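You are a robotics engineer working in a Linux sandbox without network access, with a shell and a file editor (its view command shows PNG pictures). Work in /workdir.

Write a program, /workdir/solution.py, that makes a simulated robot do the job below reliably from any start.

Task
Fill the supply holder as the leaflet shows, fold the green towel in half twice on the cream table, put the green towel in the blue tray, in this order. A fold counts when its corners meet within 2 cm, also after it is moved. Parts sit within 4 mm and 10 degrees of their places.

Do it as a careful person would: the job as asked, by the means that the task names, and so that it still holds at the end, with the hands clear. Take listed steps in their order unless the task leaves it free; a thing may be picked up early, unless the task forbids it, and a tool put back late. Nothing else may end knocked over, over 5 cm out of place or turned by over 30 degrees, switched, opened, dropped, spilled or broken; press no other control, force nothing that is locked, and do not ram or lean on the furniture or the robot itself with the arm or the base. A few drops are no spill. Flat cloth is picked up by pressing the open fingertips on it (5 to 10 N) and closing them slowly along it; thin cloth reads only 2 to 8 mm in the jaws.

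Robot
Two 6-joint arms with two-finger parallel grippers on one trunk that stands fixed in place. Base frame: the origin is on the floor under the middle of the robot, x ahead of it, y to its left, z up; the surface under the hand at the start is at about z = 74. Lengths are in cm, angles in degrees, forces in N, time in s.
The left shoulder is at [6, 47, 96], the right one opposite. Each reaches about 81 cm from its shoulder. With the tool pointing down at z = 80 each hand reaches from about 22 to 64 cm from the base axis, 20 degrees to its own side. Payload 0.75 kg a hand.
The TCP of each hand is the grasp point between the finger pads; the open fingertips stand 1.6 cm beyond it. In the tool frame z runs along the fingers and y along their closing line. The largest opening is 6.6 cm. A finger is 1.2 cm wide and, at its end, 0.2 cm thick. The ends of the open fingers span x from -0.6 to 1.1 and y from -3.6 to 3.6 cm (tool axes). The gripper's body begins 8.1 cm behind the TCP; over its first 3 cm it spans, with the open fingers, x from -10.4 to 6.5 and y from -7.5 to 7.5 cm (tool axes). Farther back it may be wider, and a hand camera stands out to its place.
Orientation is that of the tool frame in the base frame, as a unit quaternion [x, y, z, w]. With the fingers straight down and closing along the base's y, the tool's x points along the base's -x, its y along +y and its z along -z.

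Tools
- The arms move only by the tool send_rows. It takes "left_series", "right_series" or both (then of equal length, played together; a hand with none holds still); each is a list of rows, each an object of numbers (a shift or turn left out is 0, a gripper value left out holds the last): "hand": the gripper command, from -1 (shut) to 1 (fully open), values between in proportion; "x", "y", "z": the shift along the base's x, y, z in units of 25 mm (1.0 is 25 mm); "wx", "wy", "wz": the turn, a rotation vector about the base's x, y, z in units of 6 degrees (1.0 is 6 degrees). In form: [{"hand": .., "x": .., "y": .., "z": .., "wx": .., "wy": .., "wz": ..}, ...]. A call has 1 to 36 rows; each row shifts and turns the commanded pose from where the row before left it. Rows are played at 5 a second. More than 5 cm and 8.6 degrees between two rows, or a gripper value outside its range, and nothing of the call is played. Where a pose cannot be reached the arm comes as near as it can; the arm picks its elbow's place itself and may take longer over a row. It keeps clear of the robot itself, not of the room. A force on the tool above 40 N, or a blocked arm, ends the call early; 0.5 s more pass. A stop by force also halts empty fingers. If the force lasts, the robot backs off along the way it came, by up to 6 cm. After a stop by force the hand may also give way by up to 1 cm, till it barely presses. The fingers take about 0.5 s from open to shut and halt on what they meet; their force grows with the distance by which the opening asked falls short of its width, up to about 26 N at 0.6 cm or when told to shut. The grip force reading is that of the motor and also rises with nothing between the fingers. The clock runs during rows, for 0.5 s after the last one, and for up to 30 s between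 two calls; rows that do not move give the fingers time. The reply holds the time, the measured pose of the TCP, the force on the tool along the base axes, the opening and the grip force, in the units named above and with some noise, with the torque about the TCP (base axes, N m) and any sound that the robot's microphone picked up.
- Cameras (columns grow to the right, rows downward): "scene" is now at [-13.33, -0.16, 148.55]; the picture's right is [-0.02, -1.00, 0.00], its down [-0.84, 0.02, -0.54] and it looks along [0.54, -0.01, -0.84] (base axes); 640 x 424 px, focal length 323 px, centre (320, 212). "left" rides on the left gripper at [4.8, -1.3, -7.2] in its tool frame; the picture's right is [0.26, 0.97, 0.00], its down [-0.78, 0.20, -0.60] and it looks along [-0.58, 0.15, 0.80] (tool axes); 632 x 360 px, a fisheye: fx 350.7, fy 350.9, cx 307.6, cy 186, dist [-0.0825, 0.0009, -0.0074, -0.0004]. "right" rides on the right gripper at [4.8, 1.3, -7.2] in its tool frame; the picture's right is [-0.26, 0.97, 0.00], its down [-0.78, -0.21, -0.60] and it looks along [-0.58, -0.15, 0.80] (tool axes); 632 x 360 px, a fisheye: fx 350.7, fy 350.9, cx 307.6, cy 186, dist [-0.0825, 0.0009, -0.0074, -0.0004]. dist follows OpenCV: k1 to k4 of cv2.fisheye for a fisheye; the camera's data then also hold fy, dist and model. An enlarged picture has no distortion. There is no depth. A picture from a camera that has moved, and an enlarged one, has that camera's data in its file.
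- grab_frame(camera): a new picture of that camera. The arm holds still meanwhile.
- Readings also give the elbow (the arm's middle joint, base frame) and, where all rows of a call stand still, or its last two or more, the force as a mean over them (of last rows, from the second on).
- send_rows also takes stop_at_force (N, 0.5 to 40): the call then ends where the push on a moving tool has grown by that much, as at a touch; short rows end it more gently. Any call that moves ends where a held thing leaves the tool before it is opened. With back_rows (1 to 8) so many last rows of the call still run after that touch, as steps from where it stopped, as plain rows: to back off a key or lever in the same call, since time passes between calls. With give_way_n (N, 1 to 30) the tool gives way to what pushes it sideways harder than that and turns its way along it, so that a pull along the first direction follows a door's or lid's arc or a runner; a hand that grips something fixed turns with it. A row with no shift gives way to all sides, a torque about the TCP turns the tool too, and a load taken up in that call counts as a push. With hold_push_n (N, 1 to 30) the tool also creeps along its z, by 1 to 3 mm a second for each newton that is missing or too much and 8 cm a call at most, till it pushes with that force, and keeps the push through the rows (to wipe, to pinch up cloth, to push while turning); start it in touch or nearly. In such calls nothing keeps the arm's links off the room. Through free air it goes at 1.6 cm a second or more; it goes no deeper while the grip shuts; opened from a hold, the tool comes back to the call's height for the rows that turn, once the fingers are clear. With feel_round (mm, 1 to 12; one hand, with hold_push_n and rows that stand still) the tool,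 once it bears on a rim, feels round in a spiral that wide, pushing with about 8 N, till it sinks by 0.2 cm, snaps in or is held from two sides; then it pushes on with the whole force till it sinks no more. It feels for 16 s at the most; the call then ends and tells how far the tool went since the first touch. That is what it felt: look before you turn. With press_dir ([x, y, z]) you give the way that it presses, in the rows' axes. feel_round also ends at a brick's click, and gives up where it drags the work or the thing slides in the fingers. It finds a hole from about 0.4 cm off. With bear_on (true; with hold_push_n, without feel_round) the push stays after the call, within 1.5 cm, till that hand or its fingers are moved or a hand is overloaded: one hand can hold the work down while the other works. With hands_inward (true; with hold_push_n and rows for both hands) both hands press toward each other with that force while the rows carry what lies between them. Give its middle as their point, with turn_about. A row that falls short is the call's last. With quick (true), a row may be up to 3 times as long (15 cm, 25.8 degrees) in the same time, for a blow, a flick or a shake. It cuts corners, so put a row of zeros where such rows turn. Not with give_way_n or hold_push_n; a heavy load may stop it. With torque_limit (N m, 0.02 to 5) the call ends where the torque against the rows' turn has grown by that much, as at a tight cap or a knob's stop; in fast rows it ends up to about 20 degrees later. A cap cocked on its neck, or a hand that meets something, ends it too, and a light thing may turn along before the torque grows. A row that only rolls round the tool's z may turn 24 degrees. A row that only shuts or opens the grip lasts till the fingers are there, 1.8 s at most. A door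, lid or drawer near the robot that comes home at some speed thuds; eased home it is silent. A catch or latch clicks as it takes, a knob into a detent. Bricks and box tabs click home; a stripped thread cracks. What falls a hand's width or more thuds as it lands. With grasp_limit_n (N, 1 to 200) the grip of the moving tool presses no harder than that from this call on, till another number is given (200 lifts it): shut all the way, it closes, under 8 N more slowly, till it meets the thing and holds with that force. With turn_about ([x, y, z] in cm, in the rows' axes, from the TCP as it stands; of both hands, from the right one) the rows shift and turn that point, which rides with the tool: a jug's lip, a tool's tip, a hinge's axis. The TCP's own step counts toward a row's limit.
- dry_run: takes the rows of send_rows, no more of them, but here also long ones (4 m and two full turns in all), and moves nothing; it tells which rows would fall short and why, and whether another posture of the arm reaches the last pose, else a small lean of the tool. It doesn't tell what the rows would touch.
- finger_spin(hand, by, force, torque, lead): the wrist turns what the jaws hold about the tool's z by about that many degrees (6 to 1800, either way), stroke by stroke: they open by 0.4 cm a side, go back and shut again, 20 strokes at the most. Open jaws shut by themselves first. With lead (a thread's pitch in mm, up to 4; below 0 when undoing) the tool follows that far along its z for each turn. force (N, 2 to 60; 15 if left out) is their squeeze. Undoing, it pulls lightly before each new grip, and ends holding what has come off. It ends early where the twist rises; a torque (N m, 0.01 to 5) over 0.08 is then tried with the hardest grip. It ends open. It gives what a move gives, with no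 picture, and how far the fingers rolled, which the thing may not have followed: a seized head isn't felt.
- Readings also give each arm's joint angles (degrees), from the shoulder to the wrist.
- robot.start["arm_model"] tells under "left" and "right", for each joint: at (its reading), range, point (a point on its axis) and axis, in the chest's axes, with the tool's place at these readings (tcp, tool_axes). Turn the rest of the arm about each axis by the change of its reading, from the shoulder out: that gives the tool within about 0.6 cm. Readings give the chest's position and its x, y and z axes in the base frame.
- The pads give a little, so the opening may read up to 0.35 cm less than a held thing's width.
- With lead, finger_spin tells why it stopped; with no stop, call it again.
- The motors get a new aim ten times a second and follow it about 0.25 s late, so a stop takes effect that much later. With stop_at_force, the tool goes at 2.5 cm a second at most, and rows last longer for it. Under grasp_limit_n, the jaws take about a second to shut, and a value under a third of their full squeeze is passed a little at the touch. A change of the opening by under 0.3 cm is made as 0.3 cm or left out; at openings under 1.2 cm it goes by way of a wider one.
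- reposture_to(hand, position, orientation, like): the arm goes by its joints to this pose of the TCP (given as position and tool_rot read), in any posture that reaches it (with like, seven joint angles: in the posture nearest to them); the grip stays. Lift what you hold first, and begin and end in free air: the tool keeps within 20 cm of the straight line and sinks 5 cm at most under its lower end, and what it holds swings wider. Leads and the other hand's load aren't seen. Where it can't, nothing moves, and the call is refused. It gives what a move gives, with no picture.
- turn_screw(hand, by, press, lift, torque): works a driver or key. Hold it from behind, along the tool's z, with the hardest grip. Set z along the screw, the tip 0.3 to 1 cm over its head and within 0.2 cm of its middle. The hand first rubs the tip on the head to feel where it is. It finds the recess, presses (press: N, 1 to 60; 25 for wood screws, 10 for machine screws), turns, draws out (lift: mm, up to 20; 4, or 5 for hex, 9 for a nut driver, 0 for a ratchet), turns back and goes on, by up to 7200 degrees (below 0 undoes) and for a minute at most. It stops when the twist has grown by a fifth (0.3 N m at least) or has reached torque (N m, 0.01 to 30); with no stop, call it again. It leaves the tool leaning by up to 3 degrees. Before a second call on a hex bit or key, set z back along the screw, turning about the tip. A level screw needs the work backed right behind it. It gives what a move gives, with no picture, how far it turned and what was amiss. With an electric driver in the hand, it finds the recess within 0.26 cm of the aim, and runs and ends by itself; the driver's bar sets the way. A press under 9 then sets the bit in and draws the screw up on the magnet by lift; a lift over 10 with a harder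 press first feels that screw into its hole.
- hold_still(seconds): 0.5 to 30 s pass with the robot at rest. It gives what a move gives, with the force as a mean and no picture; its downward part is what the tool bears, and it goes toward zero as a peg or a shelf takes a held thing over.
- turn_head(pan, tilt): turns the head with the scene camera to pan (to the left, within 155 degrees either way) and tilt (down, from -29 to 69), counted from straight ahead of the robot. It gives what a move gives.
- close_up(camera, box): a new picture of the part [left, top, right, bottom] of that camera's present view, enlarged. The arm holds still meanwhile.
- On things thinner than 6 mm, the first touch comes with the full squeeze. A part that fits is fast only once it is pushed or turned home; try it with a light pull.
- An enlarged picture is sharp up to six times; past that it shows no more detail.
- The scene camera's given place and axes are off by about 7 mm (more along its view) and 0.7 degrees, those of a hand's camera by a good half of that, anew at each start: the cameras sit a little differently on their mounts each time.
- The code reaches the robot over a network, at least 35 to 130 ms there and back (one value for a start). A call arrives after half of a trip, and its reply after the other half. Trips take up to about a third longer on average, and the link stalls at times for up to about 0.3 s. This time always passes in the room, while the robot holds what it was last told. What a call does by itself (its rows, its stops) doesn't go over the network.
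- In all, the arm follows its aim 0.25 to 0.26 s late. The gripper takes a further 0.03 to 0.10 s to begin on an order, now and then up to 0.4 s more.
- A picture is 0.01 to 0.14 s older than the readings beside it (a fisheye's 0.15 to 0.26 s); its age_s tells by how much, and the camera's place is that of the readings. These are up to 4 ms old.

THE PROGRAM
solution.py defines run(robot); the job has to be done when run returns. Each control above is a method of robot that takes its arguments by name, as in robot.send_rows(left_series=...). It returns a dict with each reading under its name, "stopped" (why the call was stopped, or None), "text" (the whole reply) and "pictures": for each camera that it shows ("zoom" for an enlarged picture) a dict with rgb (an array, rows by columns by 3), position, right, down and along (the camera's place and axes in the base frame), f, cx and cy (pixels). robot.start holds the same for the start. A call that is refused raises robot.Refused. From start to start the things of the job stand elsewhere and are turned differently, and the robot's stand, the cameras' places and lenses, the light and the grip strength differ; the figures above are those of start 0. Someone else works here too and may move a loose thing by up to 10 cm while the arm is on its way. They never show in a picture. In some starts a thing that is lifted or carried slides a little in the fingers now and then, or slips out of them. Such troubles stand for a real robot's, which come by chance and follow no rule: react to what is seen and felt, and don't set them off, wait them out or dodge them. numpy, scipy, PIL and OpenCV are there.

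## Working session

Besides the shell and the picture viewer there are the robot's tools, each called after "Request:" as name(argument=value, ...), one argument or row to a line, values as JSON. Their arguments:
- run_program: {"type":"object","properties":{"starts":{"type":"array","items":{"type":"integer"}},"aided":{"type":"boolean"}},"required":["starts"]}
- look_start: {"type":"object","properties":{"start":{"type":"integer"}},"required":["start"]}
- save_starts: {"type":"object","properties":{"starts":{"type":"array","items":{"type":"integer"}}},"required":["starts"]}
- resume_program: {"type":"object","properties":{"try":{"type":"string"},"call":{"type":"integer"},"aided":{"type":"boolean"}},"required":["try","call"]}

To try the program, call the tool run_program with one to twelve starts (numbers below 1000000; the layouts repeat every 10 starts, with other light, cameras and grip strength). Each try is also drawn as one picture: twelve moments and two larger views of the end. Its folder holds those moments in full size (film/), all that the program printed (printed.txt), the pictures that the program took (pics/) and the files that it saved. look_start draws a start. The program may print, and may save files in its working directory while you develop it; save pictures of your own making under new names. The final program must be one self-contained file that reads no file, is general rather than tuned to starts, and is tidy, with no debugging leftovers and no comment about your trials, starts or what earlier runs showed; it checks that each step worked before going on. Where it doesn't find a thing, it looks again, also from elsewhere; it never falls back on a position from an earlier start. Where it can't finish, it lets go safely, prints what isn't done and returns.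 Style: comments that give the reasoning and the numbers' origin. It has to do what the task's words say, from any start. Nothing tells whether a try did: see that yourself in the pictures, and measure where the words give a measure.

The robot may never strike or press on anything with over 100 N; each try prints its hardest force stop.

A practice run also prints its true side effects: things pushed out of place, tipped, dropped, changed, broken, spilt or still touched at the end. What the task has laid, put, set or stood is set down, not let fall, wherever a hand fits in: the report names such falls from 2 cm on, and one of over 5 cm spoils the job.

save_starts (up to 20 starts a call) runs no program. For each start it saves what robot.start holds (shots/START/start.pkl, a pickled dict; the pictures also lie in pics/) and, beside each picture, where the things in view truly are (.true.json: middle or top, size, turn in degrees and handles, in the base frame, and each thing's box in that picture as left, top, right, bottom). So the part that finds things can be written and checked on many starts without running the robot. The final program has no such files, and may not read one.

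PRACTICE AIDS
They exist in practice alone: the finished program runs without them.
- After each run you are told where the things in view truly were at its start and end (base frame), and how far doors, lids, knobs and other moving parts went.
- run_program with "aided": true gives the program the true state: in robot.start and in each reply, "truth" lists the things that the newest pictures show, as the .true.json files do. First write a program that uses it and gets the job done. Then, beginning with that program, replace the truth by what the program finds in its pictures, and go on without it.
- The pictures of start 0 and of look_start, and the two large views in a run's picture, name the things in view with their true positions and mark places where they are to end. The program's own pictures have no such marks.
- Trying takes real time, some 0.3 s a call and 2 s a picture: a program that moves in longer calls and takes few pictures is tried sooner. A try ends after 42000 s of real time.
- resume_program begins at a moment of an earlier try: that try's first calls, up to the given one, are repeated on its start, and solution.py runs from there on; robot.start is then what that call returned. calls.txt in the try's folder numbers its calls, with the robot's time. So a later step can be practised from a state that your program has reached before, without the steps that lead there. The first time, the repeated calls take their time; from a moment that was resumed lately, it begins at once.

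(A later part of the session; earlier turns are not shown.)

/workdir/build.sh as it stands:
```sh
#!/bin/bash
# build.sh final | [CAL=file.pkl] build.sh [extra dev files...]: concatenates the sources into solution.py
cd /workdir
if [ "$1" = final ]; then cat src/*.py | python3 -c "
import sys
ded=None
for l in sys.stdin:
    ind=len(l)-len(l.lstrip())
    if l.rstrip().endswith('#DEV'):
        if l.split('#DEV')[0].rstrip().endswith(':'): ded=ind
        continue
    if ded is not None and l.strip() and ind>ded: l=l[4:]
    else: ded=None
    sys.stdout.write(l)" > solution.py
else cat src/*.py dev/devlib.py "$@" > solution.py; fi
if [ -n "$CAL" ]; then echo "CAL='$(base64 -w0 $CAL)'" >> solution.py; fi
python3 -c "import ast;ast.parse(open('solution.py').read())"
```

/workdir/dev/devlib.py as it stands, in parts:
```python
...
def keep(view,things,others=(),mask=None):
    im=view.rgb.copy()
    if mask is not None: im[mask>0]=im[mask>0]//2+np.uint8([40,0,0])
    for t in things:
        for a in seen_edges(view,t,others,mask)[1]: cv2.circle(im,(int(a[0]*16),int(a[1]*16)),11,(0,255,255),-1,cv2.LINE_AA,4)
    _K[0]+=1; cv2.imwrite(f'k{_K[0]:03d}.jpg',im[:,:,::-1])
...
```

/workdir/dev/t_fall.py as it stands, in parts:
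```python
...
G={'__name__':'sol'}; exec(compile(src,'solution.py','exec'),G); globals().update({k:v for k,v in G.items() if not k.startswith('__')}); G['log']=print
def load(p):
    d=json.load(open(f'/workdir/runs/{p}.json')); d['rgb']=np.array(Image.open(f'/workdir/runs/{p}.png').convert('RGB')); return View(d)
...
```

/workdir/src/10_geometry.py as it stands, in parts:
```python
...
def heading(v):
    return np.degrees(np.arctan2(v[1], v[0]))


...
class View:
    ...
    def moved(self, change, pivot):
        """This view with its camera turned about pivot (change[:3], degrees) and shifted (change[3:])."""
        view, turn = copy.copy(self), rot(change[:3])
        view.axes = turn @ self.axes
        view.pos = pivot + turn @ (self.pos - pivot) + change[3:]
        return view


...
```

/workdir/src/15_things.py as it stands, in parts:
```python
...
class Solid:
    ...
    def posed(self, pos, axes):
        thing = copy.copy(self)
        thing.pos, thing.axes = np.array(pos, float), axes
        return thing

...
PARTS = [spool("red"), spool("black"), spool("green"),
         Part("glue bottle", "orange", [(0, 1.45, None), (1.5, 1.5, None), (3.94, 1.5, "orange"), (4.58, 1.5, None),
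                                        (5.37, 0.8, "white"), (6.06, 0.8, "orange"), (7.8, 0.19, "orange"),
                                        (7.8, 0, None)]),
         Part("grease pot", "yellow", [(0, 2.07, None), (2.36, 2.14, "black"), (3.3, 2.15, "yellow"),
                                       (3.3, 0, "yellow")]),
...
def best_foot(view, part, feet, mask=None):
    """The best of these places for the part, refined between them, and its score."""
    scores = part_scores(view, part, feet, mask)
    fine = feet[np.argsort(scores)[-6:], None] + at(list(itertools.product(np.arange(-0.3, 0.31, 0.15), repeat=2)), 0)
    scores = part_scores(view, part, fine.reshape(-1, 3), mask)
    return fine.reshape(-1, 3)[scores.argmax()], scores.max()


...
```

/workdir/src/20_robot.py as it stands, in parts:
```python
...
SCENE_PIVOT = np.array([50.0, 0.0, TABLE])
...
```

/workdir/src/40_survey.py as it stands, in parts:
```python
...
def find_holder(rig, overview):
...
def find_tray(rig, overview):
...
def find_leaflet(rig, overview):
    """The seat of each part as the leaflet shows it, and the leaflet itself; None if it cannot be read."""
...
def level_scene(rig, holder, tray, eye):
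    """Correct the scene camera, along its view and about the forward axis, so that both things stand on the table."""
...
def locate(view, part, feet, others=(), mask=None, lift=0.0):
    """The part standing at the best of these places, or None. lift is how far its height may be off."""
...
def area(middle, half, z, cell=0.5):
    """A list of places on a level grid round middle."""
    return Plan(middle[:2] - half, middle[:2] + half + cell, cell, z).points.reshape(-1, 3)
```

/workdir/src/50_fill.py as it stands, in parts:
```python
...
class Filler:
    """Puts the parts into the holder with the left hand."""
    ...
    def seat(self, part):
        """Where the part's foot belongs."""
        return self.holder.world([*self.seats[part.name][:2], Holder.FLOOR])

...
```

View /tmp/m.png

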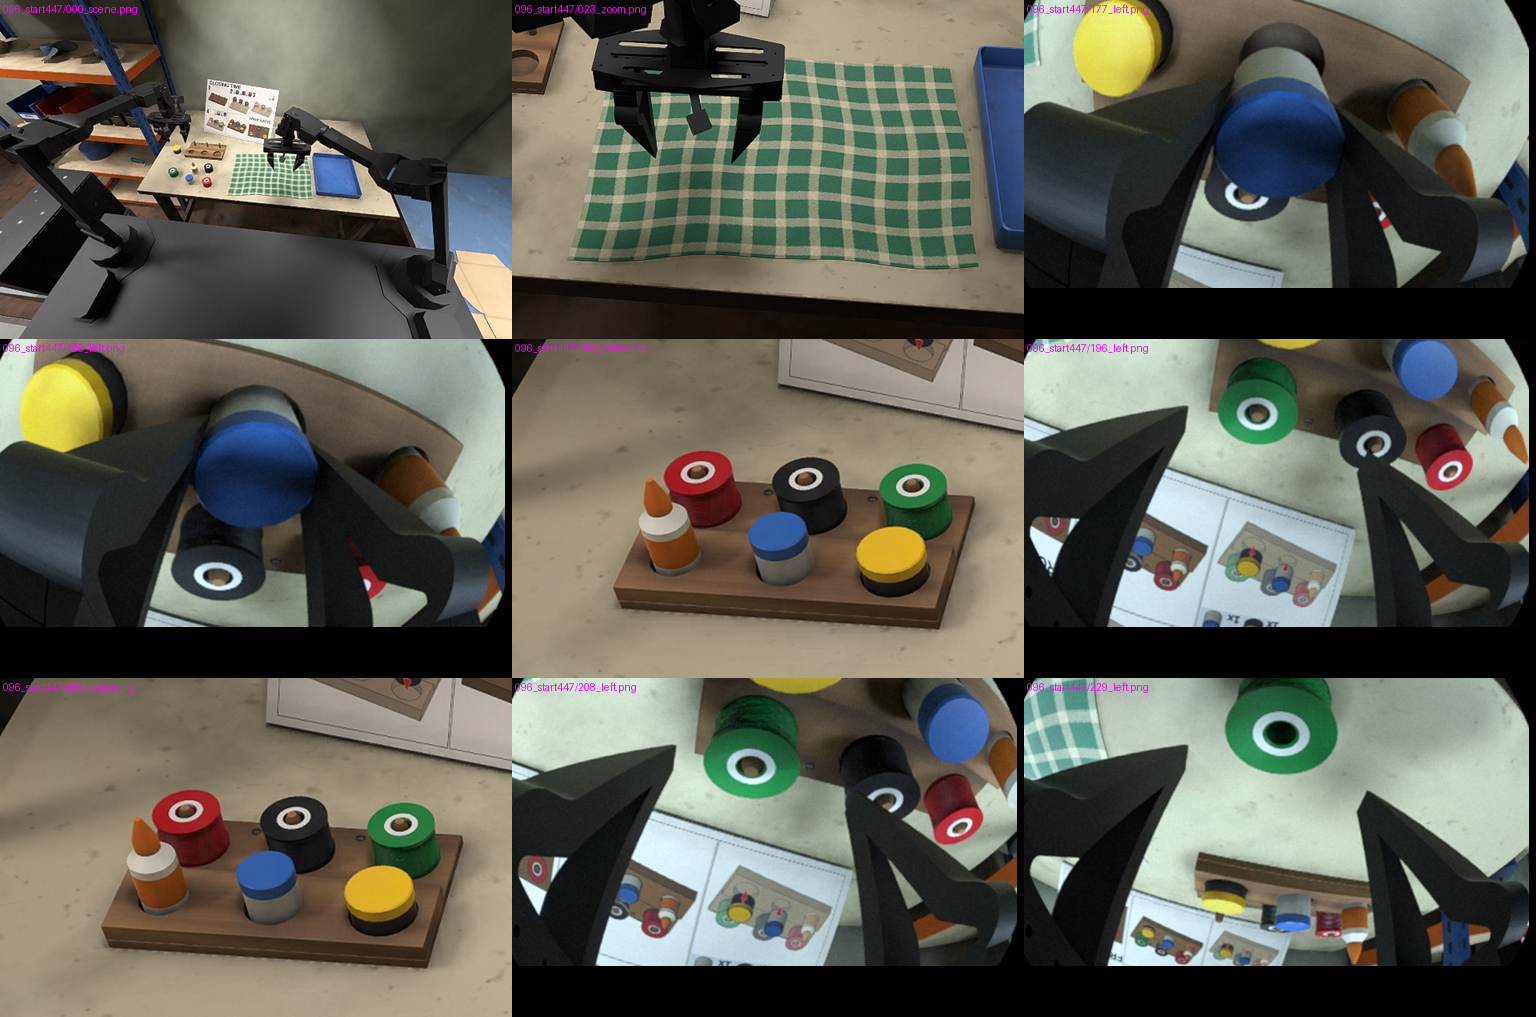

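```bash
cd /workdir && cat src/40_survey.py src/90_main.py; cat dev/t_fall.py | head -40
```

```text
# ---------------------------------------------------------------- finding the things

WORK_AREA = ([15, -65], [100, 65])                # the table top as far as the arms reach, and some more
OVERVIEW = [[22, 56, TABLE], [22, -50, TABLE], [90, 60, TABLE + 14], [90, -50, TABLE]]
HEAD_VIEWS = [(5, 50), (20, 46), (-10, 54)]       # pan and tilt; the first shows all of WORK_AREA
TOWEL_SIZE = np.array([28.0, 40.0])               # flat, along x and y (measured in the scene camera's pictures)


class Leaflet(Solid):
    """The leaflet as an obstacle: a sheet of 43 by 29 cm that leans back by at least 15 degrees."""

    def __init__(self, left, right):
        """From the lower corners of its last drawing; its foot ends 1.7 cm before and beside the right one."""
        along = unit(left - right)
        back = np.cross(along, UP)
        super().__init__(at(right - 1.7 * (along + back), TABLE), np.column_stack([back, along, UP]) @ rot([0, 15, 0]))

    def gap(self, points):
        return box_gap(points, [0, 0, -5], [20, 43, 29])


def block(low, high):
    """The eight corners of a box."""
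    return np.array(list(itertools.product(*zip(low, high))), float)


def rectangles(view, colour, z, size):
    """Patches of a colour that might be a level rectangle of this size (long, short), the likeliest first:
    the middle of each, and axes with x along its long side."""
    plan, found = Plan(*WORK_AREA, 0.3, z), []
    for contour in blobs(plan.draw(view, colour_map(view, colour)) > 0.4, close=2, least=0.4 * np.prod(size) / 0.09):
        middle, sides, angle = cv2.minAreaRect(contour)
        misfit = norm(np.log(np.sort(sides)[::-1] * plan.cell / size)) + 1 - cv2.contourArea(contour) / np.prod(sides)
        yaw = angle + (90 if sides[1] > sides[0] else 0)
        found.append((misfit, at(plan.place(middle), TABLE), rot([0, 0, (yaw + 90) % 180 - 90])))
    return [f[1:] for f in sorted(found, key=lambda f: f[0]) if f[0] < 1.0]


def fit_in_scene(view, thing):
    """The thing moved to where a scene picture shows it, and the share of its edges found there.

    Its known size tells its distance, so its height over the table shows the camera's own error.
    """
    start = rough_shift(view, thing, 1.6)
    change, share = align(view, thing, [0.5, 0.5, 6, 2, 2, 1.5], (12, 8, 6, 4, 3, 2), start=start)
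    return thing.moved(change, thing.pos), share


def find_holder(rig, overview):
    size = [Holder.WIDTH, Holder.DEPTH]
    for middle, _ in rectangles(overview, "wood", TABLE + 1, size)[:3]:
        view = rig.zoom(middle + block([-11, -15, 0], [11, 15, 4]))
        for middle, axes in rectangles(view, "wood", TABLE + 1, size)[:1]:
            ways = [axes @ rot([0, 0, turn]) for turn in (90, -90)]
            holder, share = max((fit_in_scene(view, Holder(middle - way[:, 0] * size[1] / 2, way)) for way in ways),
                                key=lambda fit: fit[1])
            if share > 0.5:
                return holder
    return None


def find_tray(rig, overview):
    for middle, _ in rectangles(overview, "blue", TABLE + 2, 2 * Tray.HALF + 1)[:2]:
        view = rig.zoom(middle + block([-19, -16, 0], [19, 16, 4]))
        for middle, axes in rectangles(view, "blue", TABLE + 2, 2 * Tray.HALF + 1)[:1]:
            tray, share = fit_in_scene(view, Tray(middle, axes))
            if share > 0.4:
                return tray
    return None


def find_table_edge(rig, overview):
    """x of the table's near edge in front of the robot, or of as much of it as the robot's stand lets be seen."""
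    plan = Plan([15, -22], [60, 22], 0.25, TABLE)
    top = cv2.morphologyEx((plan.draw(overview, colour_map(overview, "cream")) > 0.5).astype(np.uint8),
                           cv2.MORPH_OPEN, disc(1))
    return plan.low[0] + plan.cell * np.percentile(top.argmax(1)[top.any(1)], 30) if top.any() else None


def read_panel(view, contour):
    """If the patch is the leaflet's drawing of the filled holder from above: which part is at which seat,
    and the leaflet."""
    hull = cv2.convexHull(contour)
    corners = cv2.approxPolyDP(hull, 0.04 * cv2.arcLength(hull, True), True)[:, 0].astype(np.float32)
    if len(corners) != 4 or cv2.contourArea(corners) < 0.85 * cv2.contourArea(hull):
        return None
    corners = corners[[np.argmax(corners @ way) for way in ([-1, 1], [1, 1], [1, -1], [-1, -1])]]
    half, depth = Holder.WIDTH / 2, Holder.DEPTH   # the drawing has the pockets at the bottom, the pegs at the top
    to_picture = cv2.getPerspectiveTransform(np.float32([[0, half], [0, -half], [depth, -half], [depth, half]]), corners)
    seats = Holder.PEGS + Holder.POCKETS
    match = np.zeros((len(PARTS), len(seats)))
    for (i, part), (j, seat) in itertools.product(enumerate(PARTS), enumerate(seats)):
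        on_peg = j < len(Holder.PEGS)
        if on_peg == part.is_spool and (on_peg or part.radius < seat[2]):
            circle = ring([*seat[:2], 0], 0.3 if part.top_radius < 1 else 0.72 * part.radius)[:, :2]
            uv = cv2.perspectiveTransform(circle[None].astype(np.float32), to_picture)[0]
            shade = sample(colour_map(view, part.colour), uv)
            if part.colour == "orange":   # the bottle's white shoulder is larger than its cap, and not like wood
                uv = cv2.perspectiveTransform(ring([*seat[:2], 0], 1.15)[None, :, :2].astype(np.float32), to_picture)[0]
                shade = np.minimum(sample(colour_map(view, "white") + colour_map(view, "cream"), uv), 1)
            match[i, j] = shade.mean()
    chosen = linear_sum_assignment(-match)
    if np.sort(match[chosen])[1] < 0.4 or match[chosen].min() == 0:   # five clear ones also settle the sixth
        return None
    return {PARTS[i].name: seats[j] for i, j in zip(*chosen)}, Leaflet(*view.on_plane(corners[:2], TABLE + 2.3))


def find_leaflet(rig, overview):
    """The seat of each part as the leaflet shows it, and the leaflet itself; None if it cannot be read."""
    def drawings(view, least):
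        for contour in blobs(colour_map(view, "wood") > 0.3, close=1, least=least):
            shape = filled(cv2.convexHull(contour), view.rgb.shape)
            size = np.sqrt(shape.sum())
            around = cv2.dilate(shape, disc(0.15 * size + 1)) > cv2.dilate(shape, disc(0.05 * size))
            if colour_map(view, "white")[around].mean() > 0.4:
                yield contour

    found = list(drawings(overview, 60))
    if not found:
        return None
    view = rig.zoom(overview.on_plane(np.vstack(found), TABLE), margin=18)
    pixels = view.rgb.reshape(-1, 3)
    view.maps["table"] = np.median(pixels[pixels.min(1) > np.median(pixels.min(1))], axis=0) * CREAM / PAPER
    return next(filter(None, (read_panel(view, contour) for contour in drawings(view, 1000))), None)


class Towel:
    """The towel as a scene picture shows it from above: its green pattern, its outline, and the outline's
    corners (near left, near right, far right, far left)."""

    def __init__(self, view, rough):
        self.view, self.plan = view, Plan(rough.min(0) - 12, rough.max(0) + 12, 0.1, TABLE + 0.1)
        self.pattern = self.plan.draw(view, greenness(view.rgb))
        patches = blobs(self.pattern > 0.05, close=10, least=10 / self.plan.cell ** 2)
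        if not patches:
            raise Setback("the towel is not where it should be")
        checks = filled(patches[0], self.plan.shape)
        # Its pale stripes reach up to 0.7 cm beyond the green checks, and are a tenth greener than the table.
        top = blur(self.plan.draw(view, view.rgb), 0.8) + 2
        tint = np.log(top[..., 1] / top[..., 0])
        bare = self.plan.draw(view, colour_map(view, "cream")) * (1 - cv2.dilate(checks, disc(9)))
        tint -= blur(tint * bare, 20) / (blur(bare, 20) + 1e-6)
        cloth = checks | (tint > 0.06) & (top.min(2) > 30) & cv2.dilate(checks, disc(7))
        self.outline = self.plan.place(blobs(cv2.morphologyEx(cloth, cv2.MORPH_OPEN, disc(1)), close=10)[0])
        self.middle = (self.outline.min(0) + self.outline.max(0)) / 2
        angle = cv2.minAreaRect(self.outline[:, :2].astype(np.float32))[2]
        self.axes = rot([0, 0, (angle + 45) % 90 - 45])
        ways = np.array([[-1, 1, 0], [-1, -1, 0], [1, -1, 0], [1, 1, 0]]) @ self.axes.T
        self.corners = self.outline[np.argmax(self.outline @ ways.T, axis=0)]
        self.size = np.ptp(np.percentile(self.outline @ self.axes, [8, 92], axis=0), axis=0)[:2]

    def edge(self, point, way, half=1.2):
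        """Where a path 2 * half wide through point, going that way, leaves the towel."""
        offsets = self.outline - at(point, self.plan.z)
        along = offsets[np.abs(offsets @ np.cross(UP, way)) < half] @ way
        if not len(along):
            raise Setback("the towel lies out of shape")
        return at(point, TABLE) + way * along.max()


def find_towel(rig, overview):
    plan = Plan(*WORK_AREA, 0.3, TABLE)
    for contour in blobs(plan.draw(overview, colour_map(overview, "green")) > 0.4, close=4, least=60 / 0.09)[:1]:
        rough = plan.place(contour)
        return Towel(rig.zoom(block(rough.min(0) - [3, 3, 0], rough.max(0) + [3, 3, 2])), rough)
    return None


def look_for(rig, finder, what, overview=None):
    """Run a finder on a picture of the table; failing that, clear the view and try with the head turned."""
    found = finder(rig, overview or rig.zoom(OVERVIEW))
    for head in HEAD_VIEWS if found is None else ():
        rig.park()
        rig.aim_head(*head)
        found = finder(rig, rig.zoom(OVERVIEW))
        if found is not None:
            if head != HEAD_VIEWS[0]:
                rig.aim_head(*HEAD_VIEWS[0])
            break
    if found is None:
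        raise Trouble(f"cannot find {what}")
    return found


def level_scene(rig, holder, tray, eye):
    """Correct the scene camera, along its view and about the forward axis, so that both things stand on the table."""
    places = np.array([holder.world([Holder.DEPTH / 2, 0, 0]), tray.pos])
    along = unit(SCENE_PIVOT - eye)
    slopes = np.c_[np.radians(places[:, 1] - SCENE_PIVOT[1]), [along[2]] * 2]
    roll, shift = np.linalg.solve(slopes.T @ slopes + np.diag([0.1, 0.02]), slopes.T @ (TABLE - places[:, 2]))
    rig.scene_error = np.r_[roll, 0, 0, shift * along]
    return [thing.moved(rig.scene_error, SCENE_PIVOT).levelled() for thing in (holder, tray)]


def locate(view, part, feet, others=(), mask=None, lift=0.0):
    """The part standing at the best of these places, or None. lift is how far its height may be off."""
    part = part.posed(part.pos, np.eye(3))
    foot, score = best_foot(view, part, feet, mask)
    if score < 0.55:
        return None
    part = part.posed(foot, np.eye(3))
    pixels = view.focal[0] / norm(foot - view.pos)   # per cm
    reaches = [max(k * pixels, 2) for k in (0.4, 0.25, 0.15, 0.08, 0.05)]
    change, share = align(view, part, [0, 0, 0, 0.5, 0.5, lift], reaches, others=others, mask=mask)
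    return part.moved(change, foot) if share > 0.35 else None


# How a fallen part may come to rest: on either end, on its side, or leaning on something.
ATTITUDES = [np.eye(3), rot([180, 0, 0])] + [rot([0, 0, yaw]) @ rot([0, tilt, 0]) for tilt, step in
                                             ((30, 45), (60, 30), (90, 15), (120, 30)) for yaw in range(0, 360, step)]


def locate_fallen(view, part, middles, others=(), mask=None, depth=0.2, least=0.25, attitudes=ATTITUDES):
    """The part in one of these attitudes or near it, with its middle at the best of these places, or None.

    depth is how far its height may be off. A true fit's merit is about 0.6, that of the room's clutter under
    0.2; least is the merit that is asked for.
    """
    view, pixels = in_shade(view), view.focal[0] / norm(middles.mean(0) - view.pos)   # per cm
    shade = colour_map(view, part.colour) * (1 if mask is None else 1 - mask)
    spots = sample(cv2.dilate(blur(shade, pixels) - blur(shade, 3 * pixels), disc(1.7 * pixels)), view.project(middles))
    middles = middles[spots >= 0.3 * spots.max()]   # near a patch of its colour that is about its size
    guesses, fits = [], []
    for axes in attitudes:
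        turned = part.posed(-part.waist * axes[:, 2], axes)
        rims = middles[:, None] + np.vstack([turned.rims(), turned.pos])
        gaps = [rims[..., 2].min(1) - TABLE] + [other.distance(rims).min(1) for other in others]
        possible = (gaps[0] > -0.8) & (np.min(gaps, axis=0) < 0.9)   # neither sunk in the table nor afloat
        if part.is_spool:   # its ends are alike, so the one in view counts as its top
            possible &= (view.pos - middles) @ axes[:, 2] > 0
        if possible.any():
            feet = turned.pos + middles[possible]
            feet = feet[np.argsort(outline_scores(view, turned, feet, mask))[-3:], None] + cube(0.3, 3)
            scores = outline_scores(view, turned, feet.reshape(-1, 3), mask)
            guesses.append((scores.max(), part.posed(feet.reshape(-1, 3)[scores.argmax()], axes)))
    reaches = [max(k * pixels, 2) for k in (0.4, 0.25, 0.15, 0.1, 0.05, 0.05)]
    for _, guess in sorted(guesses, key=lambda guess: -guess[0])[:15]:
        change, share = align(view, guess, [10, 10, 10, 0.5, 0.5, depth], reaches, guess.middle,
                              others=others, mask=mask)
        fit = guess.moved(change, guess.middle)
        # Standing and lying are likelier than leaning.
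        odds = np.interp(fit.tilt, [5, 20, 70, 85, 95, 110, 165, 175], [1.25, 0.75, 0.75, 1, 1, 0.75, 0.75, 1])
        fits.append((odds * share * outline_scores(view, fit, fit.pos[None], mask)[0], fit))
    merit, fit = max(fits, key=lambda fit: fit[0], default=(0, None))
    log('  fallen',part.name,len(middles),[round(g,2) for g in sorted(g[0] for g in guesses)[::-1][:3]],[(round(f[0],2),f[1].axes[:,2].round(1).tolist()) for f in sorted(fits,key=lambda f:-f[0])[:3]],fit and fit.middle) #DEV
    return fit if merit > least else None


def cube(half, count):
    """A list of offsets on a cubic grid, count along each side."""
    return np.array(list(itertools.product(np.linspace(-half, half, count), repeat=3)))


def area(middle, half, z, cell=0.5):
    """A list of places on a level grid round middle."""
    return Plan(middle[:2] - half, middle[:2] + half + cell, cell, z).points.reshape(-1, 3)

# ---------------------------------------------------------------- the job

def survey(rig):
    """Clear the view, correct the scene camera, and find what stays put: holder, leaflet and table edge."""
    rig.park()
    rig.aim_head(*HEAD_VIEWS[0])
    overview = rig.zoom(OVERVIEW)
    holder, tray = look_for(rig, find_holder, "the holder", overview), look_for(rig, find_tray, "the tray", overview)
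    holder = level_scene(rig, holder, tray, overview.pos)[0]
    overview = overview.moved(rig.scene_error, SCENE_PIVOT)
    seats, leaflet = look_for(rig, find_leaflet, "the leaflet", overview)
    table_edge = look_for(rig, find_table_edge, "the table's edge", overview)
    return Filler(rig, holder, leaflet, seats, table_edge), Folder(rig, table_edge, tray)


def run(robot):
    rig = Rig(robot)
    to_do = ["fill the holder", "fold the towel once", "fold it again", "put it in the tray"]
    try:
        filler, folder = survey(rig)
        persist(rig, filler.calibrate)
        if not SKIP_FILL: #DEV
            filler.fill()
        to_do.pop(0)
        persist(rig, folder.first_fold)
        to_do.pop(0)
        folder.smooth_crease()
        persist(rig, folder.second_fold)
        to_do.pop(0)
        persist(rig, folder.transfer)
        folder.check_stowed()
        print("All done.")
    except (Trouble, robot.Refused) as trouble:
        log('TROUBLE',trouble) #DEV
        rig.withdraw()
        print(f"Stopped: {trouble}. Not done: {'; '.join(to_do)}.")
import json,sys,os,time,numpy as np,cv2
from PIL import Image
os.makedirs('/tmp/mock',exist_ok=True); src=open('/workdir/solution.py').read(); os.chdir('/tmp/mock'); os.system('rm -f k*.jpg')
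G={'__name__':'sol'}; exec(compile(src,'solution.py','exec'),G); globals().update({k:v for k,v in G.items() if not k.startswith('__')}); G['log']=print
def load(p):
    d=json.load(open(f'/workdir/runs/{p}.json')); d['rgb']=np.array(Image.open(f'/workdir/runs/{p}.png').convert('RGB')); return View(d)
if __name__=='__main__':
  for p,k in (('091_start423/pics/147_zoom',1),('091_start421/pics/104_zoom',0),('091_start423/pics/135_left',1),('091_start421/pics/091_left',0),('091_start421/pics/094_left',0),('091_start423/pics/147_zoom',3),('091_start423/pics/147_zoom',4),('091_start423/pics/147_zoom',5),('091_start423/pics/147_zoom',2),('091_start423/pics/031_left',0),('091_start421/pics/104_zoom',1),('091_start421/pics/104_zoom',5)):
    v=load(p); t=time.time(); pl=Plan([26,20],[66,60],0.6,TABLE+2.3).points.reshape(-1,3)
    mask=((v.rgb.max(2)<70)&('left' in p)).astype(np.uint8); mask=cv2.morphologyEx(mask,cv2.MORPH_OPEN,disc(22)); mask=cv2.dilate(mask,disc(12))
    if '031' in p:
        c=v.on_plane(np.array([320,100.]),TABLE+2); pl=c+np.array(list(itertools.product(np.arange(-2.1,2.2,.7),repeat=3)))
    f=locate_fallen(v,PARTS[k],pl,mask=mask if 'left' in p else None,depth=0.2 if 'zoom' in p else .6); print(p,k,time.time()-t); keep(v,[f] if f else [])
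```

```bash
cd /workdir && cat src/20_robot.py src/30_calib.py
```

```text
# ---------------------------------------------------------------- arms

def finger_rings(opening):
    """Cross-sections of both fingers from tip to root, in tool axes, four corners each (measured in side views)."""
    sections = [(1.7, -0.5, 0.75, 0.0, 0.25), (0.85, -0.75, 0.95, 0.0, 0.5), (0.0, -1.0, 1.1, 0.0, 0.8),
                (-1.0, -1.35, 1.3, 0.05, 1.2), (-2.0, -1.7, 1.5, 0.1, 1.6), (-3.0, -2.15, 1.8, 0.15, 2.0),
                (-4.0, -2.6, 2.1, 0.2, 2.3), (-5.5, -3.1, 2.8, 0.3, 2.7)]   # z, x from, x to, inner and outer face
    return np.array([[[[x, side * (opening / 2 + y), z] for x in (x0, x1) for y in (inner, outer)]
                      for z, x0, x1, inner, outer in sections] for side in (-1, 1)])


def hand_points(opening):
    """Points on the outside of the hand, in tool axes: fingers, their rail, and the cameras on both sides."""
    rings = finger_rings(opening)
    boxes = [([-2, -7.6, -9.8], [2, 7.6, -7.3]), ([2, -2.3, -9.4], [6.4, 2.3, -7.0]),
             ([-12, -2.3, -13.8], [-7, 2.3, -9.4])]
    solid = [np.stack(np.meshgrid(*(np.linspace(a, b, int((b - a) / 1.5) + 2) for a, b in zip(*box))), -1)
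             for box in boxes]
    return np.vstack([p.reshape(-1, 3) for p in [rings, (rings[:, :, 1] + rings[:, :, 3]) / 2] + solid])


def tool(yaw=0.0, lean=0.0):
    """Tool axes: fingers down, the hand leaning back towards the robot by lean, all turned about the vertical by yaw."""
    return rot([0, 0, yaw]) @ rot([0, -lean, 0]) @ DOWN


def tips(xy, height, axes):
    """The pose that has the middle of the fingertips this high over the table."""
    return at(xy, TABLE + height) - TIP * axes[:, 2], axes


class Arm:
    """One arm: its kinematics and what has been learned of the error of its readings.

    'True' poses are in the frame of the scene camera, in which everything is located.
    """

    JOINTS = [0, 1, 3, 4, 5, 6]    # the third of the seven listed joints is locked
    REACH = 59.3                   # shoulder to wrist: 60.6 when stretched, less a margin
    WRIST = 20.0                   # wrist to TCP (arm model)
    # Degrees that each joint's command has to go back before friction lets the joint follow. Measured by
    # reversing them, and taken a little low so as not to overshoot; the shoulder's holds at 50 cm of reach.
    PLAY = np.array([0.35, 1.3, 0.9, 0.2, 0.1, 0.0])

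    def __init__(self, rig, side):
        self.rig, self.side = rig, side
        self.sign = 1 if side == "left" else -1
        self.model = rig.state["arm_model"][side]
        self.chest = np.array(rig.state["chest position"], float)
        self.shoulder = self.chest + self.model["point"][1]
        self.ready = [32, self.sign * 38, 98], DOWN   # on the robot's side of the things, and over them
        self.sightings = []        # (read TCP, Jacobian, error as turn and shift)
        self.mount = None          # true less given place of the hand camera, tool axes
        self.lead = np.zeros(6)    # where each joint's command stands in its play, from -1 to 1

    def reading(self, name):
        return self.rig.state[f"{self.side}_{name}"]

    @property
    def width(self):
        return self.reading("grip_width")

    def read_pose(self):
        return np.array(self.reading("position"), float), Rotation.from_quat(self.reading("tool_rot")).as_matrix()

    def _kinematics(self, angles):
        """TCP, tool axes, and the Jacobian (turn, shift) per degree of each joint."""
        m, turn, shift, axes, points = self.model, np.eye(3), self.chest, [], []
        for j in self.JOINTS:
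            axis, point = np.array(m["axis"][j]), np.array(m["point"][j])
            axes.append(turn @ axis)
            points.append(turn @ point + shift)
            step = rot(axis * (angles[j] - m["at"][j]))
            shift, turn = shift + turn @ (point - step @ point), turn @ step
        tcp, axes = turn @ m["tcp"] + shift, np.array(axes)
        jacobian = np.hstack([axes, np.radians(np.cross(axes, tcp - np.array(points)))]).T
        return tcp, turn @ np.array(m["tool_axes"]).T, jacobian

    def _jacobian_at(self, pos, axes):
        angles = np.array(self.reading("joint angles"), float)
        for _ in range(25):
            tcp, tool, jacobian = self._kinematics(angles)
            miss = np.r_[rotvec(axes @ tool.T), pos - tcp]
            if norm(miss) < 0.3:
                break
            step = np.linalg.solve(jacobian.T @ jacobian + 1e-3 * np.eye(6), jacobian.T @ miss)
            angles[self.JOINTS] += step / max(1, np.abs(step).max() / 20)
        return jacobian

    @staticmethod
    def _covariance(a, b):
        """Prior of the error at two poses: offsets of the joints (the wrist's are the large ones),
        the scene camera's own error, and a part that changes over a hand's length or two."""
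        joints = np.diag(np.square([1.0, 1.0, 1.0, 4.0, 2.0, 3.0]))
        common = np.diag(np.square([0.5] * 3 + [1.0] * 3))
        local = np.diag(np.square([0.5] * 3 + [0.35] * 3)) * np.exp(-0.5 * (norm(a[0] - b[0]) / 15) ** 2)
        return a[1] @ joints @ b[1].T + common + local

    def learn(self, pos, axes):
        """Note that the tool is truly at this pose now."""
        read_pos, read_axes = self.read_pose()
        error = np.r_[rotvec(axes @ read_axes.T), pos - read_pos]
        self.sightings = [s for s in self.sightings if norm(s[0] - read_pos) > 2.5]
        self.sightings.append((read_pos, self._jacobian_at(read_pos, read_axes), error))
        play = np.diag(np.square(([0.35] * 3 + [0.15] * 3) * len(self.sightings)))
        gram = np.block([[self._covariance(a, b) for b in self.sightings] for a in self.sightings])
        self.weights = np.linalg.solve(gram + play, np.concatenate([s[2] for s in self.sightings]))

    def error(self, pos, axes):
        """Expected error (turn, shift) of the readings at a pose: a Gaussian process over the sightings."""
        if not self.sightings:
            return np.zeros(6)
        here = (pos, self._jacobian_at(pos, axes))
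        return np.hstack([self._covariance(here, s) for s in self.sightings]) @ self.weights

    def pose(self):
        """Best estimate of the true pose."""
        pos, axes = self.read_pose()
        error = self.error(pos, axes)
        return pos + error[3:], rot(error[:3]) @ axes

    def fingertips(self):
        """Best estimate of the point between the fingertips."""
        pos, axes = self.pose()
        return pos + TIP * axes[:, 2]

    def to_reading(self, pos, axes):
        """What the arm will read when it is truly at this pose."""
        error = np.zeros(6)
        for _ in range(2):
            error = self.error(pos - error[3:], rot(-error[:3]) @ axes)
        return pos - error[3:], rot(-error[:3]) @ axes

    def reaches(self, pos, axes):
        pos, axes = self.to_reading(np.asarray(pos, float), axes)
        return norm(pos - self.WRIST * axes[:, 2] - self.shoulder) < self.REACH

    def lean_for(self, xy, height, axes):
        """How far the hand has to lean back towards the robot for its fingertips to reach this place."""
        return next((lean for lean in range(0, 30, 2) if self.reaches(*tips(xy, height, rot([0, -lean, 0]) @ axes))), 30)

    def reachable(self, xy, height, axes):
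        """The fingertips' pose, with as much of that lean as the reach asks."""
        return tips(xy, height, rot([0, -self.lean_for(xy, height, axes), 0]) @ axes)

    def look(self):
        """A hand picture, its camera placed by the best estimate; view.tcp and view.tool are the pose with it."""
        self.rig.call("hold_still", seconds=0.5)  # the picture is up to 0.26 s old: let the arm settle
        return self.view(self.rig.call("grab_frame", camera=self.side)["pictures"][self.side])

    def view(self, picture):
        view, (read_pos, read_axes) = View(picture), self.read_pose()
        if self.mount is not None:
            view.pos = view.pos + read_axes @ self.mount
        view = view.moved(self.error(read_pos, read_axes), read_pos)
        view.tcp, view.tool = self.pose()
        return view

    def correct(self, change):
        """Learn from a picture whose camera had to be moved by change (about the TCP) to fit."""
        pos, axes = self.pose()
        self.learn(pos + change[3:], rot(change[:3]) @ axes)

    def go(self, *poses, **options):
        return self.rig.move({self: poses}, **options)

    def can_go(self, *poses):
        """Whether the robot itself expects to get through these poses."""
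        reply = self.rig.robot.dry_run(**{f"{self.side}_series": [row(leg) for leg in self.legs(poses)]})
        return not reply.get(f"{self.side} hand would fall short")

    def legs(self, poses):
        """The (turn, shift) from each of these true poses to the next, beginning where the tool is."""
        read = [self.read_pose()] + [self.to_reading(np.asarray(p, float), r) for p, r in poses]
        return [np.r_[rotvec(b[1] @ a[1].T), b[0] - a[0]] for a, b in zip(read, read[1:])]

    def rows(self, steps):
        """Rows for these steps (turn, shift), with the play added for each joint that reverses."""
        angles, rows = np.array(self.reading("joint angles"), float), []
        for step in steps:
            tcp, _, jacobian = self._kinematics(angles)
            turns = np.linalg.solve(jacobian.T @ jacobian + 1e-5 * np.eye(6), jacobian.T @ step).clip(-20, 20)
            angles[self.JOINTS] += turns
            cross = np.clip(self.lead + np.clip(turns / 0.08, -1, 1), -1, 1) - self.lead
            self.lead += cross
            play = self.PLAY * [1, norm((tcp - self.shoulder)[:2]) / 50, 1, 1, 1, 1]
            rows.append(row(step + jacobian @ (cross * play / 2)))
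        return rows

    def nudge(self, point, shift, down=0.0):
        """Shift a point of the tool (tool axes) sideways by a few millimetres while the tool sinks by down.

        The shift is left to the wrist, whose play is the smallest: half a centimetre tilts the tool by under
        two degrees, and shoulder and elbow need not reverse. A small roll to and fro keeps the wrist from sticking.
        """
        axes = self.pose()[1]
        wrist = self._kinematics(np.array(self.reading("joint angles"), float))[2][:, 3:5]
        moves = wrist[3:] + np.radians(np.cross(wrist[:3].T, axes @ point)).T
        step = wrist @ np.linalg.lstsq(moves[:2], shift[:2], rcond=0.1)[0].clip(-3, 3) - np.r_[0, 0, 0, UP * down]
        roll = np.r_[2 * self.read_pose()[1][:, 2], 0, 0, 0]
        return self.send(self.rows([step / 2 + roll, step / 2 - roll]))["stopped"]

    def send(self, rows, **options):
        return self.rig.call("send_rows", **{f"{self.side}_series": rows}, **options)

    def grip(self, width, rows=3, **options):
        return self.send([{"hand": hand_value(width)}] + [{}] * (rows - 1), **options)


def hand_value(width):
    """Gripper command for an opening in cm."""
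    return float(np.clip(2 * width / FULL - 1, -1, 1))


def row(step):
    """A row of send_rows from a turn in degrees and a shift in cm."""
    return dict(zip(("wx", "wy", "wz", "x", "y", "z"), (np.asarray(step, float) / np.repeat([6, 2.5], 3)).tolist()))


SCENE_PIVOT = np.array([50.0, 0.0, TABLE])


class Rig:
    """The robot with its latest readings."""

    def __init__(self, robot):
        self.robot, self.state = robot, dict(robot.start)
        self.left, self.right = Arm(self, "left"), Arm(self, "right")
        self.frame = None                 # the scene camera's whole view, for aiming its enlargements
        self.scene_error = np.zeros(6)    # its true less its given place: turn about SCENE_PIVOT, shift

    def call(self, name, **arguments):
        reply = getattr(self.robot, name)(**arguments)
        self.state.update(reply)
        return reply

    def move(self, paths, speed=15.0, opening=None, **options):
        """Lead one or both tools through lists of true poses, at speed cm/s. Returns why it stopped, or None."""
        steps = {arm: [] for arm in paths}
        for legs in zip(*(arm.legs(poses) for arm, poses in paths.items())):
            # Five rows a second; 3.4 cm and 6 degrees a row leave room for the play under the rows' limit.
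            count = int(np.ceil(max(max(norm(leg[3:]) * 5 / min(speed, 17), norm(leg[:3]) / 6, 2) for leg in legs)))
            for arm, leg in zip(paths, legs):
                steps[arm] += [leg / count] * count
        series = {arm: arm.rows(steps[arm]) for arm in paths}
        for rows in series.values():
            if opening is not None:
                rows[0]["hand"] = hand_value(opening)
        total = len(next(iter(series.values())))
        for first in range(0, total, 36):
            part = {f"{arm.side}_series": rows[first:first + 36] for arm, rows in series.items()}
            stopped = self.call("send_rows", **part, **options)["stopped"]
            if stopped:
                return stopped
        return None

    def park(self):
        """Both hands up and to the sides, where they hide nothing from the scene camera."""
        self.move({arm: [([25, arm.sign * 50, 108], DOWN)] for arm in (self.left, self.right)}, speed=20)

    def withdraw(self):
        """Let go of anything in the fingers, go straight up out of the way of things, and park."""
        arms = (self.left, self.right)
        for arm in arms:
            arm.grip(arm.width + 1.5)   # no wider, as other things may stand close by
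        self.move({arm: [(at(pos, max(pos[2], TABLE + 14)), axes)] for arm in arms for pos, axes in [arm.pose()]}, 12)
        self.park()

    def aim_head(self, pan, tilt):
        self.call("turn_head", pan=pan, tilt=tilt)
        self.call("hold_still", seconds=0.5)
        self.frame = View(self.call("grab_frame", camera="scene")["pictures"]["scene"])

    def zoom(self, points, margin=4):
        """An enlarged scene picture that shows these points."""
        frame = self.frame.moved(self.scene_error, SCENE_PIVOT)
        uv = frame.project(np.asarray(points, float).reshape(-1, 3))
        low = np.clip(uv.min(0) - margin, 0, frame.size - 20)
        high = np.clip(uv.max(0) + margin, low + 19, frame.size - 1)
        reply = self.call("close_up", camera="scene", box=[int(v) for v in np.r_[low, high]])
        return View(reply["pictures"]["zoom"]).moved(self.scene_error, SCENE_PIVOT)


def persist(rig, step, *arguments, tries=3, regroup=None):
    """Do a step, starting it afresh with empty, parked hands (and after regroup) at each setback."""
    for _ in range(tries):
        try:
            return step(*arguments)
        except Setback as setback:
            reason = str(setback)
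            print(f"Setback: {reason}.")
            log('SETBACK',reason) #DEV
            rig.withdraw()
            if regroup:
                regroup()
    raise Trouble(reason)

# ---------------------------------------------------------------- where the hands truly are

def greenness(rgb):
    """How far green exceeds both other colours: about 0.16 on the towel's checks, 0 on table and tray."""
    c = blur(rgb, 0.7)
    return np.clip((c[..., 1] - np.maximum(c[..., 0], c[..., 2])) / (c.sum(2) + 30), 0, 1)


def finger_mask(arm, view, margin=9):
    """The pixels of a hand picture that the fingers or the lens's dark corners may hide."""
    mask = np.zeros(view.rgb.shape[:2], np.uint8)
    for rings in finger_rings(arm.width):
        uv = view.project(view.tcp + rings @ view.tool.T)
        for near, far in zip(uv, uv[1:]):
            cv2.fillConvexPoly(mask, cv2.convexHull(np.vstack([near, far]).astype(np.int32)), 1)
    pixels = np.dstack(np.meshgrid(np.arange(view.size[0]), np.arange(view.size[1])))
    return cv2.dilate(mask | (norm(pixels - view.centre) > 312), disc(margin))


def find_mount(arm, views):
    """The hand camera's true less given place, from where the open fingertips show; None if they don't.

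    The views have different backgrounds, so only the black fingers are dark in all of them.
    """
    view = views[-1]
    tips = view.tcp + np.array([[0.6, s * (arm.width / 2 + 0.06), TIP] for s in (-1, 1)]) @ view.tool.T
    value, seen = np.max([blur(v.rgb, 1.0).max(2) for v in views], axis=0), []
    for tip, side in zip(tips, (-1, 1)):
        expected = view.project(tip)
        u, v = view.project(tip + view.tool @ [0.0, side * 0.9, -2.6]).astype(int)  # well inside that finger
        dark = (value < 1.4 * np.percentile(value[v - 15:v + 16, u - 15:u + 16], 40) + 20).astype(np.uint8)
        labels = cv2.connectedComponents(dark & cv2.dilate(cv2.morphologyEx(dark, cv2.MORPH_OPEN, disc(4)), disc(4)))[1]
        finger = np.bincount(labels[v - 15:v + 16, u - 15:u + 16].ravel(), minlength=2)[1:].argmax() + 1
        pixels = np.argwhere(labels == finger)[:, ::-1]
        pixels = pixels[norm(pixels - expected) < 55]
        if len(pixels) < 100:
            return None
        outward = unit(view.project(tip + view.tool @ [0.1, -side * 0.04, 0]) - expected)
        seen.append(pixels[np.argsort(pixels @ outward)[-3:]].mean(0))
    fit = least_squares(lambda d: (view.project(tips - view.tool @ d) - seen).ravel(), np.zeros(3))
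    return fit.x if np.abs(fit.fun).max() < 3 and norm(fit.x) < 1.8 else None


def match_towel(view, mask, plan, pattern, span):
    """Move a hand camera till its picture of the flat towel matches pattern (greenness on plan).

    All turns up to span degrees are tried, since the checks repeat. Returns (correlation, change).
    """
    uv = np.dstack(np.meshgrid(np.arange(6, view.size[0] - 6, 4), np.arange(4, view.size[1] - 4, 4))).reshape(-1, 2)
    uv = uv[(mask[uv[:, 1], uv[:, 0]] == 0) & (view.rays(uv)[:, 2] < -0.55)]
    rays, green, tcp = view.rays(uv), greenness(view.rgb), view.tcp

    def standard(values):
        return (values - values.mean(-1, keepdims=True)) / (values.std(-1, keepdims=True) + 1e-6)

    def hits(change, every):
        turn = rot(change[:3])
        origin, d = tcp + turn @ (view.pos - tcp) + change[3:], rays[::every] @ turn.T
        return plan.index(origin + d * (plan.z - origin[2]) / d[:, 2:])

    def refine(change, reference, seen, every):
        def misfit(x):
            return standard(sample(reference, hits(x, every))) - seen

        def slopes(x):  # wide differences: the look-up resolves 1/32 pixel only
            return np.column_stack([(misfit(x + e) - misfit(x - e)) / (2 * e.max())
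                                    for e in np.diag([0.1] * 3 + [0.03] * 3)])
        fit = least_squares(misfit, change, slopes, loss="soft_l1", f_scale=0.5, max_nfev=25, x_scale=[3] * 3 + [1] * 3)
        return 1 - np.mean(fit.fun ** 2) / 2, fit.x

    coarse, seen = blur(pattern, 0.35 / plan.cell), standard(sample(blur(green, 4), uv[::5]))
    shifts = np.array(list(itertools.product(np.arange(-2, 2.1), repeat=2)))
    candidates = []
    for turn in itertools.product(np.arange(-span, span + 0.1, 2), repeat=3):
        scores = standard(sample(coarse, hits(np.r_[turn, 0, 0, 0], 5) + shifts[:, None] / plan.cell)) @ seen
        candidates.append((scores.max(), np.r_[turn, shifts[scores.argmax()], 0]))
    candidates.sort(key=lambda c: -c[0])
    _, best = max((refine(c, coarse, seen, 5) for _, c in candidates[:8]), key=lambda c: c[0])
    return refine(best, blur(pattern, 0.1 / plan.cell), standard(sample(blur(green, 1), uv)), 1)


def sight_towel(arm, towel):
    """Learn the arm's error here from a hand picture of the flat towel. False if the towel doesn't match."""
    view = arm.look()
    check_unmoved(arm.rig, towel.view, towel.outline, "green", "towel")
    score, change = match_towel(view, finger_mask(arm, view), towel.plan, towel.pattern, 3 if arm.sightings else 9)
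    if score > 0.8:
        arm.correct(change)
    log('sight',arm.side,round(score,2),change) #DEV
    return score > 0.8


def first_sighting(arm, towel):
    """Find the hand camera's mount and then the arm's error, over the middle of the flat towel."""
    views = []
    for ahead, aside in ((-7, 2), (-10, 5), (-10, 12), (-5, 8), (-12, 0)):
        arm.go(arm.reachable(towel.middle + [ahead, arm.sign * aside, 0], 14, DOWN), speed=17, opening=FULL)
        if arm.mount is None:
            views.append(arm.look())
            arm.mount = find_mount(arm, views) if len(views) > 1 else None
            log('mount',arm.side,len(views),arm.mount) #DEV
        if arm.mount is not None and sight_towel(arm, towel):
            return
    if not sight_towel(arm, towel):
        raise Setback(f"the {arm.side} hand's camera does not recognise the towel")


def sight_thing(arm, view, thing, span, others=()):
    """Learn the arm's error here, up to about span cm, from a fixed thing's edges in a hand picture."""
    mask = finger_mask(arm, view)
    start = rough_shift(view, thing, span, others, mask)
    spread = np.array([1.5, 1.5, 1.5, 0.5, 0.5, 0.4]) * span
    change, share = align(view, thing, spread, (12, 8, 5, 3, 2, 2), view.tcp, start, others, mask)
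    log(' thing',type(thing).__name__,change,round(share,2),len(seen_edges(view,thing,others,mask)[0])) #DEV
    keep(view,[thing.moved(change,view.tcp)]+list(others[-1:]),others[:-1],mask) #DEV
    if share > 0.4:
        arm.correct(-change)
    return share > 0.4


def check_unmoved(rig, before, points, colour, name):
    """Someone else may have moved the thing round these points since the scene picture before was taken.
    Its colour then shows where there was none; a hand that is now in the way only hides some of it."""
    plan = Plan(points.min(0) - 2.5, points.max(0) + 2.5, 0.2, TABLE)
    now = rig.zoom(block(plan.points[0, 0], plan.points[-1, -1]))
    was = cv2.dilate(plan.draw(before, colour_map(before, colour)), disc(2)) > 0.1
    new = (plan.draw(now, colour_map(now, colour)) > 0.7) & ~was & before.inside(before.project(plan.points))
    log('  new',name,round(new.sum()*plan.cell**2,1)) #DEV
    if new.sum() * plan.cell ** 2 > 8:
        raise Setback(f"the {name} has been moved")
```

```bash
cd /workdir && ./build.sh && head -30 runs/096_start447/calls.txt | cut -c1-200 && cat > dev/t_seat.py <<'EOF'
# replays the survey of a run on its saved zoom pictures, then the seat check on later zooms
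import sys,glob
args=sys.argv[1:]
exec(open('/workdir/dev/t_fall.py').read().split("if __name__")[0])
G['log']=lambda *a:None
class R:
    def __init__(s,run):
        s.q=sorted(glob.glob(f'/workdir/runs/{run}/pics/*_zoom.png')); s.scene_error=np.zeros(6)
    def park(s):pass
    def aim_head(s,*a):pass
    def zoom(s,*a,**k):
        p=s.q.pop(0); return load(p[len('/workdir/runs/'):-4]).moved(s.scene_error,SCENE_PIVOT)
def replay(run):
    rig=R(run); ov=rig.zoom()
    holder,tray=find_holder(rig,ov),find_tray(rig,ov)
    holder=level_scene(rig,holder,tray,ov.pos)[0]
    ov=ov.moved(rig.scene_error,SCENE_PIVOT)
    seats,leaflet=find_leaflet(rig,ov)
    rig.left=None
    return rig,Filler(rig,holder,leaflet,seats,30)
if __name__=='__main__':
    rig,f=replay(args[0]); print(f.holder.pos,heading(f.holder.axes[:,0]),rig.scene_error)
    for n in args[1:]:
        v=load(f'{args[0]}/pics/{n}_zoom').moved(rig.scene_error,SCENE_PIVOT)
        parts=[p.posed(f.seat(p),np.eye(3)) for p in PARTS]
        for p in parts:
            oth=[q for q in parts if q is not p]+[f.holder]
            foot,score=best_foot(v,p,area(p.pos,3.5,p.pos[2]))
            fd=locate(v,p,area(p.pos,3.5,p.pos[2]),oth)
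            print(n,p.name,(foot-p.pos).round(2),round(score,2),fd and (fd.pos-p.pos).round(2))
        keep(v,parts+[f.holder])
EOF
python3 dev/t_seat.py 096_start447 193 202
```

```text
1 3.4 s send_rows
2 4.5 s turn_head
3 5.5 s hold_still
4 5.5 s grab_frame
5 5.6 s close_up
6 5.7 s close_up
7 6.2 s close_up
8 6.4 s close_up
9 6.6 s close_up
10 17.4 s close_up
11 17.6 s close_up
12 21.5 s send_rows
13 22.5 s hold_still
14 22.6 s grab_frame
15 23.5 s send_rows
16 24.6 s hold_still
17 24.6 s grab_frame
18 25.7 s hold_still
19 25.8 s grab_frame
20 25.8 s close_up
21 30.2 s send_rows
22 31.3 s hold_still
23 31.3 s grab_frame
24 34.8 s send_rows
25 35.9 s hold_still
26 35.9 s grab_frame
27 37.5 s send_rows
28 38.4 s send_rows
29 41.0 s send_rows
30 44.5 s send_rows
[58.07 38.71 74.  ] 0.3810000859368882 [ 2.06  0.    0.   -0.71  0.01  0.85]
193 red spool [0.3 0.  0. ] 0.97 [ 0.24 -0.05 -0.  ]
193 black spool [ 0.   -0.35  0.  ] 0.95 [-0.13 -0.34 -0.  ]
193 green spool [-0.5  -0.35  0.  ] 0.93 [-0.48 -0.45 -0.  ]
193 glue bottle [ 0.3 -0.3  0. ] 0.98 [ 0.35 -0.23  0.  ]
193 grease pot [-0.35 -0.35  0.  ] 0.8 [-0.5  -0.44 -0.  ]
193 fuse jar [ 0.  -0.5  0. ] 1.0 [-0.07 -0.42 -0.  ]
202 red spool [0.3 0.  0. ] 0.97 [ 0.24 -0.05 -0.  ]
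202 black spool [ 0.   -0.35  0.  ] 0.95 [-0.13 -0.34 -0.  ]
202 green spool [-0.5 -0.3  0. ] 0.93 [-0.48 -0.44 -0.  ]
202 glue bottle [ 0.3 -0.3  0. ] 0.98 [ 0.34 -0.22  0.  ]
202 grease pot [-0.35 -0.35  0.  ] 0.8 [-0.5  -0.44 -0.  ]
202 fuse jar [ 0.  -0.5  0. ] 1.0 [-0.07 -0.42  0.  ]
```

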